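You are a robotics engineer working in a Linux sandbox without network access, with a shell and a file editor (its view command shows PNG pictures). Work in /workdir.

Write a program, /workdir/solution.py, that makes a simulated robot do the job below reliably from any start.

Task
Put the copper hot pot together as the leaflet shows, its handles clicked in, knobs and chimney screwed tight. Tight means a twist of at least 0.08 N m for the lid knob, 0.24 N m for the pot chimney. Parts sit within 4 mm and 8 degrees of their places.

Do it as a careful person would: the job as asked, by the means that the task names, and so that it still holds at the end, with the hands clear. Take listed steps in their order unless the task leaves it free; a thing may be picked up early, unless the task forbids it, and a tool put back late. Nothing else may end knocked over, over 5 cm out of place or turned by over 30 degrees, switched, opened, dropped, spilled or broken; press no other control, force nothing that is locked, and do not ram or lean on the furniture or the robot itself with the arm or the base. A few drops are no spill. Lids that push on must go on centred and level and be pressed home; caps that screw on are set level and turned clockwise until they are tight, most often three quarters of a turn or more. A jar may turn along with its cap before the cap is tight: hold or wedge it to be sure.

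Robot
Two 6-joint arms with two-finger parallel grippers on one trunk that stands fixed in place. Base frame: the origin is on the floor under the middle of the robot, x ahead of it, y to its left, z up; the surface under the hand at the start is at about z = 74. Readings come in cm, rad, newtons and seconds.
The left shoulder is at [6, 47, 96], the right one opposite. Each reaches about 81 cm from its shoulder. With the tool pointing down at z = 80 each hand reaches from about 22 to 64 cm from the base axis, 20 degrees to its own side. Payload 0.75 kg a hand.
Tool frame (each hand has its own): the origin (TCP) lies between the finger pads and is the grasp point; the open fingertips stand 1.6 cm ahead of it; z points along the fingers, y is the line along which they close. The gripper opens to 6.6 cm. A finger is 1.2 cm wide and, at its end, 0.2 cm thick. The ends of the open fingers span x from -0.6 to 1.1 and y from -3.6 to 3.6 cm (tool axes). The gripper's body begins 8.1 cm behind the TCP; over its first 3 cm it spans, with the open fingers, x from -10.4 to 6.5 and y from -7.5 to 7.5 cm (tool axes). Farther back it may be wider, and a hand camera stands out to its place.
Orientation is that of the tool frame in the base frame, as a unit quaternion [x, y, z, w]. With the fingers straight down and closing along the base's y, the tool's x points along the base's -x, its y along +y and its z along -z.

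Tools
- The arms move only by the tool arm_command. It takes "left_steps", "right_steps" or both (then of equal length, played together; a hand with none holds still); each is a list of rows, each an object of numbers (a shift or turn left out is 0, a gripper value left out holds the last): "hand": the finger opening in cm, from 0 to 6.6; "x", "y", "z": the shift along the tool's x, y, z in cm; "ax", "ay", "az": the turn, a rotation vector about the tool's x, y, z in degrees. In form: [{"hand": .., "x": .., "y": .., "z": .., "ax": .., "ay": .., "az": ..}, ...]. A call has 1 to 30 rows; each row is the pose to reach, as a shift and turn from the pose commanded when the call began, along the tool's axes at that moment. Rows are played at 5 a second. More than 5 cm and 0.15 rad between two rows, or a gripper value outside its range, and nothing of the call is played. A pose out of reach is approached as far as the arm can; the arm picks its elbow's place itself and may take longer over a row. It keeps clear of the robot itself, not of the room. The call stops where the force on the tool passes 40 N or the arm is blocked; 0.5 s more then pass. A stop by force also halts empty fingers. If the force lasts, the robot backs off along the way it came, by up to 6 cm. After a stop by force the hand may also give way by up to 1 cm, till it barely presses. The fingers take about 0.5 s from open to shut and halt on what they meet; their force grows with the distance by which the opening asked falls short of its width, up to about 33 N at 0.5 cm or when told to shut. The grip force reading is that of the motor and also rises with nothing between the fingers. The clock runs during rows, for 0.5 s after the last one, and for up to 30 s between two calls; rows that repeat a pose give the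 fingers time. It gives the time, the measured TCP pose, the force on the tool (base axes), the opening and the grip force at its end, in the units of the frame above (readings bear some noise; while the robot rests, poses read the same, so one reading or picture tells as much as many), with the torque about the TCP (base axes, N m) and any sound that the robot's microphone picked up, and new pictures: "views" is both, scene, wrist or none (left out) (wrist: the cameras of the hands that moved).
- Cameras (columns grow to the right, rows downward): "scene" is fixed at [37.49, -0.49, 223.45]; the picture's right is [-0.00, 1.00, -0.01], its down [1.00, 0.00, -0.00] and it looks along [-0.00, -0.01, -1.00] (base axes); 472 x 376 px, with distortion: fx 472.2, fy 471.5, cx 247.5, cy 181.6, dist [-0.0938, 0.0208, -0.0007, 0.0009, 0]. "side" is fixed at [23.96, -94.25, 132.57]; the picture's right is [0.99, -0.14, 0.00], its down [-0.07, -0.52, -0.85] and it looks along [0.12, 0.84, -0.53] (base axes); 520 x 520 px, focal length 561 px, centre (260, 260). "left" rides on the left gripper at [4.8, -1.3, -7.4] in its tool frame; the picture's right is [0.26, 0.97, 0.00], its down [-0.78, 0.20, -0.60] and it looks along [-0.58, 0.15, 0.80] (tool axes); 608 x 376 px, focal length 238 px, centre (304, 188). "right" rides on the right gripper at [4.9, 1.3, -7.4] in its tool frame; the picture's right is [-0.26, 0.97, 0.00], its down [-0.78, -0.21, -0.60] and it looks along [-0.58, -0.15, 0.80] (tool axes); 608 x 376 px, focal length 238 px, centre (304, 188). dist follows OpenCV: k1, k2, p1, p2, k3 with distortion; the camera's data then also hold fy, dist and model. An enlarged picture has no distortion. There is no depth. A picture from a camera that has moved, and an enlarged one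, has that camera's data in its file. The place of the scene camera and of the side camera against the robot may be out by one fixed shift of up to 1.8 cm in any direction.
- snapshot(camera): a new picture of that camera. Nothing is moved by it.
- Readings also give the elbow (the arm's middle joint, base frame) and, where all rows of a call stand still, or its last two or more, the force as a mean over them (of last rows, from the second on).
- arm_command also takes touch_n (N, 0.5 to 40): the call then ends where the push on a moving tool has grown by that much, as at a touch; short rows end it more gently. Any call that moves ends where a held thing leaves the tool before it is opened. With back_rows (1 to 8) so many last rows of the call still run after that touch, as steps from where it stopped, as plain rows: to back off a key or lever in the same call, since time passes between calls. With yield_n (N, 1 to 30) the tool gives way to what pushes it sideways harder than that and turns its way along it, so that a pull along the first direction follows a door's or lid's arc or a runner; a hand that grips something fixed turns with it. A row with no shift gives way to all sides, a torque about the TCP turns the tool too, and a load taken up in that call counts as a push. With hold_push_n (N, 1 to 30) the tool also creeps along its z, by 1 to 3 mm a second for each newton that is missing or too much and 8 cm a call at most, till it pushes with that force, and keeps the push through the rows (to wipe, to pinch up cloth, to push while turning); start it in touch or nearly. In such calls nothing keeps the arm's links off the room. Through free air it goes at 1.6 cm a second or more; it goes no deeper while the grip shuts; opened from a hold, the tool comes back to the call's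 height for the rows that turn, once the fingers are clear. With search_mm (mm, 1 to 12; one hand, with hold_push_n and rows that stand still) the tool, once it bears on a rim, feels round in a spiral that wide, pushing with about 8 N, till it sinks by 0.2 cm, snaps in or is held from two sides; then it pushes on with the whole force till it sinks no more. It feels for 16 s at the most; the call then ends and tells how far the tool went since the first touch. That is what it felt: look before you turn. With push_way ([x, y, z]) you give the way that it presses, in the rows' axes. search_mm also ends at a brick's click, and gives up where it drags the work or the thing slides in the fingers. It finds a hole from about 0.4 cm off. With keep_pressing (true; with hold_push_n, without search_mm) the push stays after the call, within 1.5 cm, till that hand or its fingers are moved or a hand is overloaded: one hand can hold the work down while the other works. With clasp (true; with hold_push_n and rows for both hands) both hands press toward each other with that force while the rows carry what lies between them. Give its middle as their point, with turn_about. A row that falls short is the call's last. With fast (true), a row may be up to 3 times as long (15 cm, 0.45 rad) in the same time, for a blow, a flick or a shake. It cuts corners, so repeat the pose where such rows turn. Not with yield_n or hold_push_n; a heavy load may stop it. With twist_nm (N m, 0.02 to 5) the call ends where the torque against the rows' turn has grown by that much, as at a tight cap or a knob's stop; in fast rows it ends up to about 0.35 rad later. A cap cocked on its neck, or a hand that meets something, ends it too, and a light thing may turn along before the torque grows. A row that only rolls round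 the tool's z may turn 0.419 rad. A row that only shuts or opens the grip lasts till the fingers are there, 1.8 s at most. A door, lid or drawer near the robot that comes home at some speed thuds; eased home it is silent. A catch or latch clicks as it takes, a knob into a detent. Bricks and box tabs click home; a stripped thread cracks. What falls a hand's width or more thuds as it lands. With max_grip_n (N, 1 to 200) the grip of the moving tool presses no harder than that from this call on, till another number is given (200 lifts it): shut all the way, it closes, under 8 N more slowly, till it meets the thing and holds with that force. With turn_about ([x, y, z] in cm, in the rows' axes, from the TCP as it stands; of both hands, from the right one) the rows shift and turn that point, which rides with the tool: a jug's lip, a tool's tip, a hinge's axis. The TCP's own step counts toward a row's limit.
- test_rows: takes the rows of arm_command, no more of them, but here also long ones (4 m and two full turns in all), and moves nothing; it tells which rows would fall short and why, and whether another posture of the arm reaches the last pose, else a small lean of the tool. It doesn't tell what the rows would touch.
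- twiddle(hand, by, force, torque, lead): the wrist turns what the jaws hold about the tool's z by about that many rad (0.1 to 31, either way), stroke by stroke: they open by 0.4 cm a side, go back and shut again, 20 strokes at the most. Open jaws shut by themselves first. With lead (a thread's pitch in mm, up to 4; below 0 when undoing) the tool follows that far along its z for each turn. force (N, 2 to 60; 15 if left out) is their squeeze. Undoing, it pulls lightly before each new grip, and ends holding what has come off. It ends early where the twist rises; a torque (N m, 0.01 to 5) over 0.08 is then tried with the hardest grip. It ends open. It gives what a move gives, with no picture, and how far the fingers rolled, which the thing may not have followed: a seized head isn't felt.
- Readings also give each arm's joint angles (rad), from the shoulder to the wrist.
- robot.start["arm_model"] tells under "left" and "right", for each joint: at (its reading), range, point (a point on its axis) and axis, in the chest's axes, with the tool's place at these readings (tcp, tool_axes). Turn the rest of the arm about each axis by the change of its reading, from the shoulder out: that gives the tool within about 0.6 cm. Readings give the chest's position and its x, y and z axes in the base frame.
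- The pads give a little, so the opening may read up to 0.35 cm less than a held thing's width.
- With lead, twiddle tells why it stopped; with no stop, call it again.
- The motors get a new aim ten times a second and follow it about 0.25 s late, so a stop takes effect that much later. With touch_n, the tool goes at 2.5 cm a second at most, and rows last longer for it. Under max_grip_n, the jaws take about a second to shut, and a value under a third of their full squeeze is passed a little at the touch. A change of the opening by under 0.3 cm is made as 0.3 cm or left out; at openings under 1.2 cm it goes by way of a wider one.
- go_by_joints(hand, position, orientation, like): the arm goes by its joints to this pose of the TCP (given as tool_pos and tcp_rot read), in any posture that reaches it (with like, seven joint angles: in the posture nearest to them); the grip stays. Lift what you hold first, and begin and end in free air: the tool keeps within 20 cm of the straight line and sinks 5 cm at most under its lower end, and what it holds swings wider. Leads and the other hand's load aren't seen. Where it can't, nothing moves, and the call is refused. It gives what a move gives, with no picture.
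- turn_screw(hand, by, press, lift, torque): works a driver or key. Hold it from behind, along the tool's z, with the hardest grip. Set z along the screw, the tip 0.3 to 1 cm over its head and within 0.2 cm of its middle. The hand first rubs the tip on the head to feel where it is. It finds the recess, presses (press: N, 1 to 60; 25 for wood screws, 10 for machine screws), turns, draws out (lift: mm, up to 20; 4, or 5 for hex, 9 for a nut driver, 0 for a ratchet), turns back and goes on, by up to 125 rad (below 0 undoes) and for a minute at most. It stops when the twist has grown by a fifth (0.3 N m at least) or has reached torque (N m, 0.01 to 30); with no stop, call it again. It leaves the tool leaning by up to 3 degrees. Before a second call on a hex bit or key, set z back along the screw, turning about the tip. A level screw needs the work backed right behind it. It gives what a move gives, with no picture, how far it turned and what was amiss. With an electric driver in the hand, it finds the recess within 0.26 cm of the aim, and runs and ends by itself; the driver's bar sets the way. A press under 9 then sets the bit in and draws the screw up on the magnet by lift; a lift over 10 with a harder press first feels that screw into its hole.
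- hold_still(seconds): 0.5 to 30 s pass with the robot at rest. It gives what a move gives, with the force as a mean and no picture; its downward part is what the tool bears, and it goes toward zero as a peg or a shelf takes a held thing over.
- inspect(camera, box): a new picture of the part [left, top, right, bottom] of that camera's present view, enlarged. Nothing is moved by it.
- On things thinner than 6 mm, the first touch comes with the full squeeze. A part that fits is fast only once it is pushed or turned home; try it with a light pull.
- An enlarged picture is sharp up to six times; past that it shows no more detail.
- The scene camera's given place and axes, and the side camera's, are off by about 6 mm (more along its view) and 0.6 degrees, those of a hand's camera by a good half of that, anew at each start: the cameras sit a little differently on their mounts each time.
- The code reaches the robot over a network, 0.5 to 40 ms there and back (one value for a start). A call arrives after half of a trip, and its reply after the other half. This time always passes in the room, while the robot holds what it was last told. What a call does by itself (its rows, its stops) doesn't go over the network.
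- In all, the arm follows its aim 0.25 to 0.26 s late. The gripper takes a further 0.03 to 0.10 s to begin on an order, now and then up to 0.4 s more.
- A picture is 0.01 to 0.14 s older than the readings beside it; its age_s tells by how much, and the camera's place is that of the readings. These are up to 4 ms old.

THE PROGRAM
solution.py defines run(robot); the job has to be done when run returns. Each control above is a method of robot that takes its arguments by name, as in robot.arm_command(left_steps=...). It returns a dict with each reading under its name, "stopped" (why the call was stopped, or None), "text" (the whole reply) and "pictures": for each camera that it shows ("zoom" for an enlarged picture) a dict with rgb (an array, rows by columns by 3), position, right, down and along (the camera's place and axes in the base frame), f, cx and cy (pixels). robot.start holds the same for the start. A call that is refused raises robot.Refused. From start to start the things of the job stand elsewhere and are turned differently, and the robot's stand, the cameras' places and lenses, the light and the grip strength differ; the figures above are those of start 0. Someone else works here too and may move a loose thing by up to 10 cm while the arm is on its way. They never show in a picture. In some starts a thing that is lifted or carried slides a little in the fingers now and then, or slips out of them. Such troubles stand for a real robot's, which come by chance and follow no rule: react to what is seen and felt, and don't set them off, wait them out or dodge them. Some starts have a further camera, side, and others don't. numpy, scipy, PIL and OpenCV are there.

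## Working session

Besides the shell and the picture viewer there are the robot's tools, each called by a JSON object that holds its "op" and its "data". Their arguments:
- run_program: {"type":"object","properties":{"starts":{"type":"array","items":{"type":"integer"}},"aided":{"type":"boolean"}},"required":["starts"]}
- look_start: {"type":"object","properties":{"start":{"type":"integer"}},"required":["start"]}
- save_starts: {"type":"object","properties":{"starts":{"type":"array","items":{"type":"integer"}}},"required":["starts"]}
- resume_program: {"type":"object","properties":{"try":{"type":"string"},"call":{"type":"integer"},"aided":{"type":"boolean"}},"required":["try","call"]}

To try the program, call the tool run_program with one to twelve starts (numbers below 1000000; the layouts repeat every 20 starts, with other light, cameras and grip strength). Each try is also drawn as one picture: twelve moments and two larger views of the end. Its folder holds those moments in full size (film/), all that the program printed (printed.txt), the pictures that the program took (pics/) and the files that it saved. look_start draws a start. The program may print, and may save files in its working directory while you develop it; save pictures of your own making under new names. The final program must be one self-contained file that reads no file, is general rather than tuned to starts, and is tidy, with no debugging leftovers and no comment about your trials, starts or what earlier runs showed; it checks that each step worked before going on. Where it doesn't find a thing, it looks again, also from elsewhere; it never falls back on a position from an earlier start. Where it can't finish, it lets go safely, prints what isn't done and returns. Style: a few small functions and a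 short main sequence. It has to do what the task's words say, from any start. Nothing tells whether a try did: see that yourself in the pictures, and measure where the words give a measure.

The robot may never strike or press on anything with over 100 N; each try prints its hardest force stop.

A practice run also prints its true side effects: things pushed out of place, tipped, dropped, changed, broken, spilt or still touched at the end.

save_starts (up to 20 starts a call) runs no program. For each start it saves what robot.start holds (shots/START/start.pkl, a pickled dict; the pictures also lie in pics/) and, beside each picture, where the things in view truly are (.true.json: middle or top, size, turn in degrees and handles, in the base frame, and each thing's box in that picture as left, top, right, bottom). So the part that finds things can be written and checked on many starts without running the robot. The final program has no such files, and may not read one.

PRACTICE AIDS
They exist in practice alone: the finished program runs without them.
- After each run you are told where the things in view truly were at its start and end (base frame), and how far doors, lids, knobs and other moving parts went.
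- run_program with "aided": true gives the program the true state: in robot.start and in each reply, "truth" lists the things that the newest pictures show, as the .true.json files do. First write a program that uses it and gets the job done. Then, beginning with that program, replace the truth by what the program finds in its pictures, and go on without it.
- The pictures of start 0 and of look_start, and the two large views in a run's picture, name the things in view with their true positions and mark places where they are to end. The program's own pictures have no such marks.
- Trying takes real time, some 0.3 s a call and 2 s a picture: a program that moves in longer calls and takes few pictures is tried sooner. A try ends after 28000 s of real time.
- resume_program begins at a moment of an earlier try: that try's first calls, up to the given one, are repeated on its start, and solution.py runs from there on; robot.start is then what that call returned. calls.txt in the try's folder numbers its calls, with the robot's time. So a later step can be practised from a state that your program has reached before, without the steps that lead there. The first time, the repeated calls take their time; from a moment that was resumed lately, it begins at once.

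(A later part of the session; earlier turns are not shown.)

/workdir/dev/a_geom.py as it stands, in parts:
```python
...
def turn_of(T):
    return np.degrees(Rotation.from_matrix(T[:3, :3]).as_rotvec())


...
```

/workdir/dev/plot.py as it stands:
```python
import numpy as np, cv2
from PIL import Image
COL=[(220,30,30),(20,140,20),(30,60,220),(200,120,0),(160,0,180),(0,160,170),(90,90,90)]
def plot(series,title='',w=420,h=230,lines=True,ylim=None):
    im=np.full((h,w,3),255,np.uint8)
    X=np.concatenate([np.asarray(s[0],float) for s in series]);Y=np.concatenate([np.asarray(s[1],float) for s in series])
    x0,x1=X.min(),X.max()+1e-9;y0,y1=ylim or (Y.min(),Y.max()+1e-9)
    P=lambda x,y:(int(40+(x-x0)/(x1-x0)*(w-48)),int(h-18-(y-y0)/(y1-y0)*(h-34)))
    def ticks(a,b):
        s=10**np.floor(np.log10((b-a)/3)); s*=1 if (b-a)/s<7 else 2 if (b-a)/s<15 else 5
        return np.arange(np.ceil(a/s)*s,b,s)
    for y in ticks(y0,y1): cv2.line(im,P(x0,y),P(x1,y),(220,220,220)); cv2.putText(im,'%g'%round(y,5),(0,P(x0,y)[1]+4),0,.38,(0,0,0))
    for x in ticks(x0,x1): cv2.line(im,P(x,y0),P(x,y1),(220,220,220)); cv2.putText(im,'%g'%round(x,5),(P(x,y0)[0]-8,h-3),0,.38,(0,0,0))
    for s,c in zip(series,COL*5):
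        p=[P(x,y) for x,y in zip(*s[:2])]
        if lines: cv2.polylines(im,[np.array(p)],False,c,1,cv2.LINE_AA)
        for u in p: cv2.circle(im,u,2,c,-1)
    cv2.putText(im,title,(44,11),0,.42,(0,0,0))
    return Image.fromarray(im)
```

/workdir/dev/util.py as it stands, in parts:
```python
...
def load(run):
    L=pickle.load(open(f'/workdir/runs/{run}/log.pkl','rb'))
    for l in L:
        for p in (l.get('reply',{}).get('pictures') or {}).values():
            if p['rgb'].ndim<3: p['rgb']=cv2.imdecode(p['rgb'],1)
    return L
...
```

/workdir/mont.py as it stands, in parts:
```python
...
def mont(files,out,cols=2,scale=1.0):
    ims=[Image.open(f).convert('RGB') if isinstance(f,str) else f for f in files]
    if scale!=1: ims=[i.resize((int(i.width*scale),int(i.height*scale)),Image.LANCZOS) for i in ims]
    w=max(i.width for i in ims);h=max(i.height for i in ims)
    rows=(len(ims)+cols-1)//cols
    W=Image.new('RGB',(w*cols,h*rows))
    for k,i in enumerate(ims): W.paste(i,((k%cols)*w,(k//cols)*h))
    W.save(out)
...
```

```bash
cd /workdir; cat dev/t7.py; python3 - <<'E'
import sys
sys.path.insert(0,'dev')
from util import *
M=pickle.load(open('dev/mounts.pkl','rb'))
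for k,m in M.items(): print(k,(m[:3,3]*10).round(1),turn_of(m).round(2))
L=load('007_start1')
print(L[0]['reply']['arm_model']['left']['range'], L[0]['reply'].keys())
print([ (l['name'], list((l['reply'].get('pictures') or {}).keys())) for l in L[:16] if 'reply' in l])
print(L[0]['reply']['truth'][0])
E
cat mont.py; ls runs runs/007_start1; nproc; free -g
```

```text
import sys,glob
sys.path.insert(0,'dev')
from util import *
from plot import plot
R=[]
for run in sorted(glob.glob('runs/007_*')):
    L=load(run[5:]); A={h:Arm(Stub(L[0]['reply']),h) for h in('left','right')}
    prev={}
    for l in L:
        if run.endswith('t0') and l.get('reply',{}).get('truth'):
            print([ (l['n'],t['centre'][:2]) for t in l['reply']['truth'] if t['name']=='copper hot pot'],end=' ')
        if l['tag']=='follow':
            a=A[l['side']]; q=l['q'][None]; T,J,pl=a.chain(q); out=np.cross(J[:,3:,1],(0,0,1))
            st=np.stack([pl[:,1],pl[:,2],pl[:,4],T[:,:3,3]],1); reach=np.r_[1,(np.diff(st,axis=1)*out[:,None]).sum(2)[0]]
            p=prev.get(l['side'])
            if p is not None: R.append(dict(reach=reach,q=l['q'],q0=p['q'],goal=l['goal'],aim=l['aim'],aim0=p['aim'],way=l['way'],way0=p['way'],J=J[0]))
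            prev[l['side']]=l
R={k:np.array([r[k] for r in R]) for k in R[0]}
pickle.dump(R,open('dev/lagdata.pkl','wb'))
print(len(R['q']))
err=(R['q']-R['aim'])*1000; mv=(R['q']-R['q0'])*1000; want=(R['goal']-R['q0'])*1000
ims=[]
for j in range(6):
    big=abs(want[:,j])>20
    X=np.c_[R['reach'],-R['way'][:,j:j+1]*R['reach']]
    c=np.linalg.solve(X[big].T@X[big]+np.eye(8)*1,X[big].T@err[big,j])
    print(j,big.sum(),'sag',np.round(c[:4],3).tolist(),'drag',np.round(c[4:],3).tolist(),'rms',np.std(err[big,j]-X[big]@c).round(2))
    sag=R['reach']@c[:4]; drag=R['reach']@c[4:]
    push=((R['aim']-R['q0'])[:,j]*1000+sag); push=push-np.clip(push,-drag,drag)*(1 if j in(1,2) else 0)
    k=abs(want[:,j])<20; rev=R['way'][:,j]*R['way0'][:,j]<0
    ims.append(plot([(push[k&~rev],mv[k&~rev,j]),(push[k&rev],mv[k&rev,j])],f'j{j} moved vs push (green: reversal)',560,400,lines=False))
mont(ims,'pics/m.png',3,1)
(0, 'left') [ 3.2 -0.4 -5.5] [-0.07  0.04 -0.07]
(0, 'right') [-0.1  1.4 -0. ] [0.23 0.05 0.29]
(1, 'left') [-1.4  0.5  2.5] [-0.14  0.03  0.1 ]
(1, 'right') [ 1.1 -1.2  6.7] [ 0.21 -0.07  0.24]
(2, 'left') [ 1.4  0.  -7.2] [ 0.01 -0.01  0.11]
(2, 'right') [-0.7 -1.  -4.2] [0.26 0.12 0.02]
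(3, 'left') [0.4 0.3 0.3] [-0.09  0.09  0.04]
(3, 'right') [-1.   1.9 -0.5] [ 0.55 -0.04 -0.02]
(4, 'left') [-1.4  3.   3.6] [-0.15 -0.05 -0.11]
(4, 'right') [ 1.3  2.4 -0.4] [-0.25  0.03 -0.17]
(5, 'left') [ 4.6 -3.1 -3.6] [ 0.04  0.02 -0.19]
(5, 'right') [-0.9  0.8  1.3] [-0.17  0.04 -0.04]
(6, 'left') [ 0.1 -1.1  0.9] [ 0.05 -0.25  0.52]
(6, 'right') [-2.5  0.2  2.2] [ 0.   -0.21  0.28]
(7, 'left') [ 0.8 -2.5  0. ] [ 0.13 -0.01 -0.1 ]
(7, 'right') [-0.4 -0.1  0.6] [ 0.04 -0.06  0.11]
(8, 'left') [-3.3  2.9 -3.2] [-0.19 -0.08 -0.32]
(8, 'right') [ 0.9 -3.  -2.1] [0.23 0.03 0.08]
(9, 'left') [ 1.2  0.6 -4.9] [0.12 0.06 0.  ]
(9, 'right') [-4.9  0.5  2.8] [ 0.11 -0.18  0.1 ]
(10, 'left') [-0.6  1.3  0. ] [-0.31 -0.03 -0.15]
(10, 'right') [ 2.2  1.6 -0.6] [-0.05  0.16  0.17]
(11, 'left') [ 2.3 -1.4  2.6] [-0.03  0.09  0.11]
(11, 'right') [-1.6  0.1 -2. ] [-0.13 -0.05 -0.11]
(12, 'left') [-2.2 -0.1  5.6] [ 0.1   0.01 -0.41]
(12, 'right') [ 0.4  2.9 -1.8] [-0.15 -0.02 -0.29]
(13, 'left') [ 0.2 -1.6 -3. ] [-0.01 -0.07  0.11]
(13, 'right') [-1.7 -1.8  2.3] [-0.03 -0.   -0.07]
(14, 'left') [-1.2  3.1 -0.2] [ 0.02  0.05 -0.4 ]
(14, 'right') [ 0.8 -0.7  4.4] [-0.18  0.03  0.07]
(15, 'left') [-2.1  0.3  3.3] [-0.2  -0.05 -0.1 ]
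(15, 'right') [-4.   0.2 -0.5] [ 0.19 -0.08  0.02]
(16, 'left') [ 1.6 -1.2 -2.1] [-0.2   0.05  0.26]
(16, 'right') [ 0.9 -2.3  0.5] [ 0.16  0.05 -0.08]
(17, 'left') [-0.5 -3.6 -5.7] [ 0.16  0.04 -0.19]
(17, 'right') [-1.3 -3.2  3.1] [0.07 0.07 0.34]
(18, 'left') [-3.3 -4.4  1.2] [ 0.2  -0.15  0.22]
(18, 'right') [-2.4  0.6 -3.5] [-0.16  0.01 -0.18]
(19, 'left') [ 1.1 -0.2 -2.2] [ 0.11  0.04 -0.03]
(19, 'right') [-0.2 -1.4 -1.8] [ 0.02 -0.09  0.07]
[[-3.05433, 3.05433], [-1.81514, 1.22173], [0.0, 0.0], [0.03491, 3.10669], [-3.05433, 3.05433], [-1.8326, 2.19911], [-3.05433, 3.05433]] dict_keys(['stopped', 'text', 't', 'left_tool_pos', 'left_tcp_rot', 'left_ft_force', 'left_torque', 'left_finger_gap', 'left_finger_force', 'left_joint angles', 'left_elbow', 'right_tool_pos', 'right_tcp_rot', 'right_ft_force', 'right_torque', 'right_finger_gap', 'right_finger_force', 'right_joint angles', 'right_elbow', 'chest position', 'chest axes', 'truth', 'pictures', 'arm_model'])
[('start', ['scene', 'right', 'left', 'side']), ('go_by_joints', []), ('go_by_joints', []), ('snapshot', ['scene']), ('inspect', ['zoom']), ('inspect', ['zoom']), ('inspect', ['zoom']), ('inspect', ['zoom']), ('inspect', ['zoom']), ('arm_command', []), ('arm_command', []), ('snapshot', ['right']), ('arm_command', []), ('arm_command', [])]
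{'name': 'copper hot pot', 'centre': [49.5, -8.0, 81.2], 'size': [24.6, 20.8, 14.5], 'yaw': -90.0, 'tilt': 0, 'foot_top_z': [74.0, 88.5]}
import sys
from PIL import Image
def mont(files,out,cols=2,scale=1.0):
    ims=[Image.open(f).convert('RGB') if isinstance(f,str) else f for f in files]
    if scale!=1: ims=[i.resize((int(i.width*scale),int(i.height*scale)),Image.LANCZOS) for i in ims]
    w=max(i.width for i in ims);h=max(i.height for i in ims)
    rows=(len(ims)+cols-1)//cols
    W=Image.new('RGB',(w*cols,h*rows))
    for k,i in enumerate(ims): W.paste(i,((k%cols)*w,(k//cols)*h))
    W.save(out)
if __name__=='__main__':
    mont(sys.argv[4:],sys.argv[1],int(sys.argv[2]),float(sys.argv[3]))
runs:
002_start1
003_start0
004_start0
005_start0
005_start3
006_start0
006_start16
006_start3
007_start0
007_start1
007_start10
007_start14
007_start16
007_start18
007_start4
007_start8
008_start2

runs/007_start1:
calls.txt
film
film.png
log.pkl
pics
printed.txt
solution.py
2
               total        used        free      shared  buff/cache   available
Mem:               3           0           3           0           0           3
Swap:              0           0           0
```

```bash
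cd /workdir; ls runs/007_start1/pics | head -12; head -8 runs/007_start1/calls.txt; python3 - <<'E'
import sys
sys.path.insert(0,'dev')
from util import *
ims=[]
for s in (0,1,4,8,10,14,16,18):
    L=load(f'007_start{s}')
    p=L[3]['reply']['pictures']['scene']; print(s,p['rgb'].shape,np.round(p['position']),np.round(p['along'],2),round(p['f']),[ (l['args']['box'],l['reply']['pictures']['zoom']['rgb'].shape[:2],round(l['reply']['pictures']['zoom']['f'])) for l in L[4:6]])
    ims.append(Image.fromarray(p['rgb']))
mont(ims,'pics/m.png',4,.9)
for s in range(20):
    p=pickle.load(open(f'shots/{s}/start.pkl','rb'))['pictures']['scene']; print(s,p['rgb'].shape[:2],np.round(p['position']),np.round(p['along'],2),round(p['f']),end=' | ')
E
```

```text
000_left.json
000_left.png
000_right.json
000_right.png
000_scene.json
000_scene.png
000_side.json
000_side.png
003_scene.json
003_scene.png
004_zoom.json
004_zoom.png
1 1.7 s go_by_joints
2 3.2 s go_by_joints
3 3.2 s snapshot
4 3.3 s inspect
5 3.3 s inspect
6 3.4 s inspect
7 3.4 s inspect
8 3.4 s inspect
0 (376, 472, 3) [ 37.  -0. 223.] [-0.   -0.01 -1.  ] 472 [([24, 135, 185, 263], (376, 472), 1338), ([91, 133, 258, 266], (376, 472), 1317)]
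1 (376, 472, 3) [ 10.   0. 219.] [ 0.26 -0.04 -0.96] 476 [([298, 117, 461, 247], (376, 472), 1344), ([225, 125, 394, 259], (376, 472), 1316)]
4 (376, 472, 3) [ 54. -11. 188.] [-0.18  0.11 -0.98] 385 [([32, 227, 204, 364], (376, 472), 985), ([98, 184, 277, 326], (376, 472), 988)]
8 (376, 472, 3) [ 64.  24. 182.] [-0.3  -0.16 -0.94] 357 [([14, 84, 161, 200], (376, 472), 1066), ([64, 108, 224, 234], (376, 472), 1017)]
10 (376, 472, 3) [ 56.  50. 213.] [-0.1  -0.32 -0.94] 444 [([130, 7, 269, 118], (376, 472), 1456), ([142, 54, 291, 173], (376, 472), 1384)]
14 (376, 472, 3) [ 22. -18. 183.] [ 0.13  0.2  -0.97] 359 [([279, 243, 447, 376], (376, 472), 937), ([232, 176, 405, 313], (376, 472), 952)]
16 (376, 472, 3) [ 11. -31. 215.] [ 0.22  0.24 -0.94] 470 [([279, 238, 453, 376], (376, 472), 1222), ([224, 181, 399, 320], (376, 472), 1248)]
18 (376, 472, 3) [  5. -33. 213.] [ 0.23  0.26 -0.94] 476 [([291, 228, 466, 368], (376, 472), 1221), ([236, 171, 411, 311], (376, 472), 1256)]
0 (376, 472) [ 37.  -0. 223.] [-0.   -0.01 -1.  ] 472 | 1 (376, 472) [ 10.   0. 219.] [ 0.26 -0.04 -0.96] 476 | 2 (376, 472) [ 62. -11. 184.] [-0.24  0.03 -0.97] 393 | 3 (376, 472) [ 71. -15. 183.] [-0.31  0.14 -0.94] 406 | 4 (376, 472) [ 54. -11. 188.] [-0.18  0.11 -0.98] 385 | 5 (376, 472) [ 67.   9. 183.] [-0.33 -0.03 -0.94] 387 | 6 (376, 472) [ 62. -18. 183.] [-0.27  0.17 -0.95] 383 | 7 (376, 472) [ 55.  -1. 222.] [-0.12  0.04 -0.99] 476 | 8 (376, 472) [ 64.  24. 182.] [-0.3  -0.16 -0.94] 357 | 9 (376, 472) [ 55.   8. 221.] [-0.17 -0.02 -0.99] 476 | 10 (376, 472) [ 56.  50. 213.] [-0.1  -0.32 -0.94] 444 | 11 (376, 472) [ 70.   9. 182.] [-0.33 -0.11 -0.94] 392 | 12 (376, 472) [ 57.  -9. 185.] [-0.2   0.1  -0.97] 386 | 13 (376, 472) [ 60.   0. 184.] [-0.15  0.06 -0.99] 371 | 14 (376, 472) [ 22. -18. 183.]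 [ 0.13  0.2  -0.97] 359 | 15 (376, 472) [ 25. -25. 183.] [ 0.16  0.28 -0.95] 327 | 16 (376, 472) [ 11. -31. 215.] [ 0.22  0.24 -0.94] 470 | 17 (376, 472) [ 23. -20. 186.] [ 0.15  0.2  -0.97] 331 | 18 (376, 472) [  5. -33. 213.] [ 0.23  0.26 -0.94] 476 | 19 (376, 472) [ 70.   6. 187.] [-0.27  0.01 -0.96] 387 | 
```

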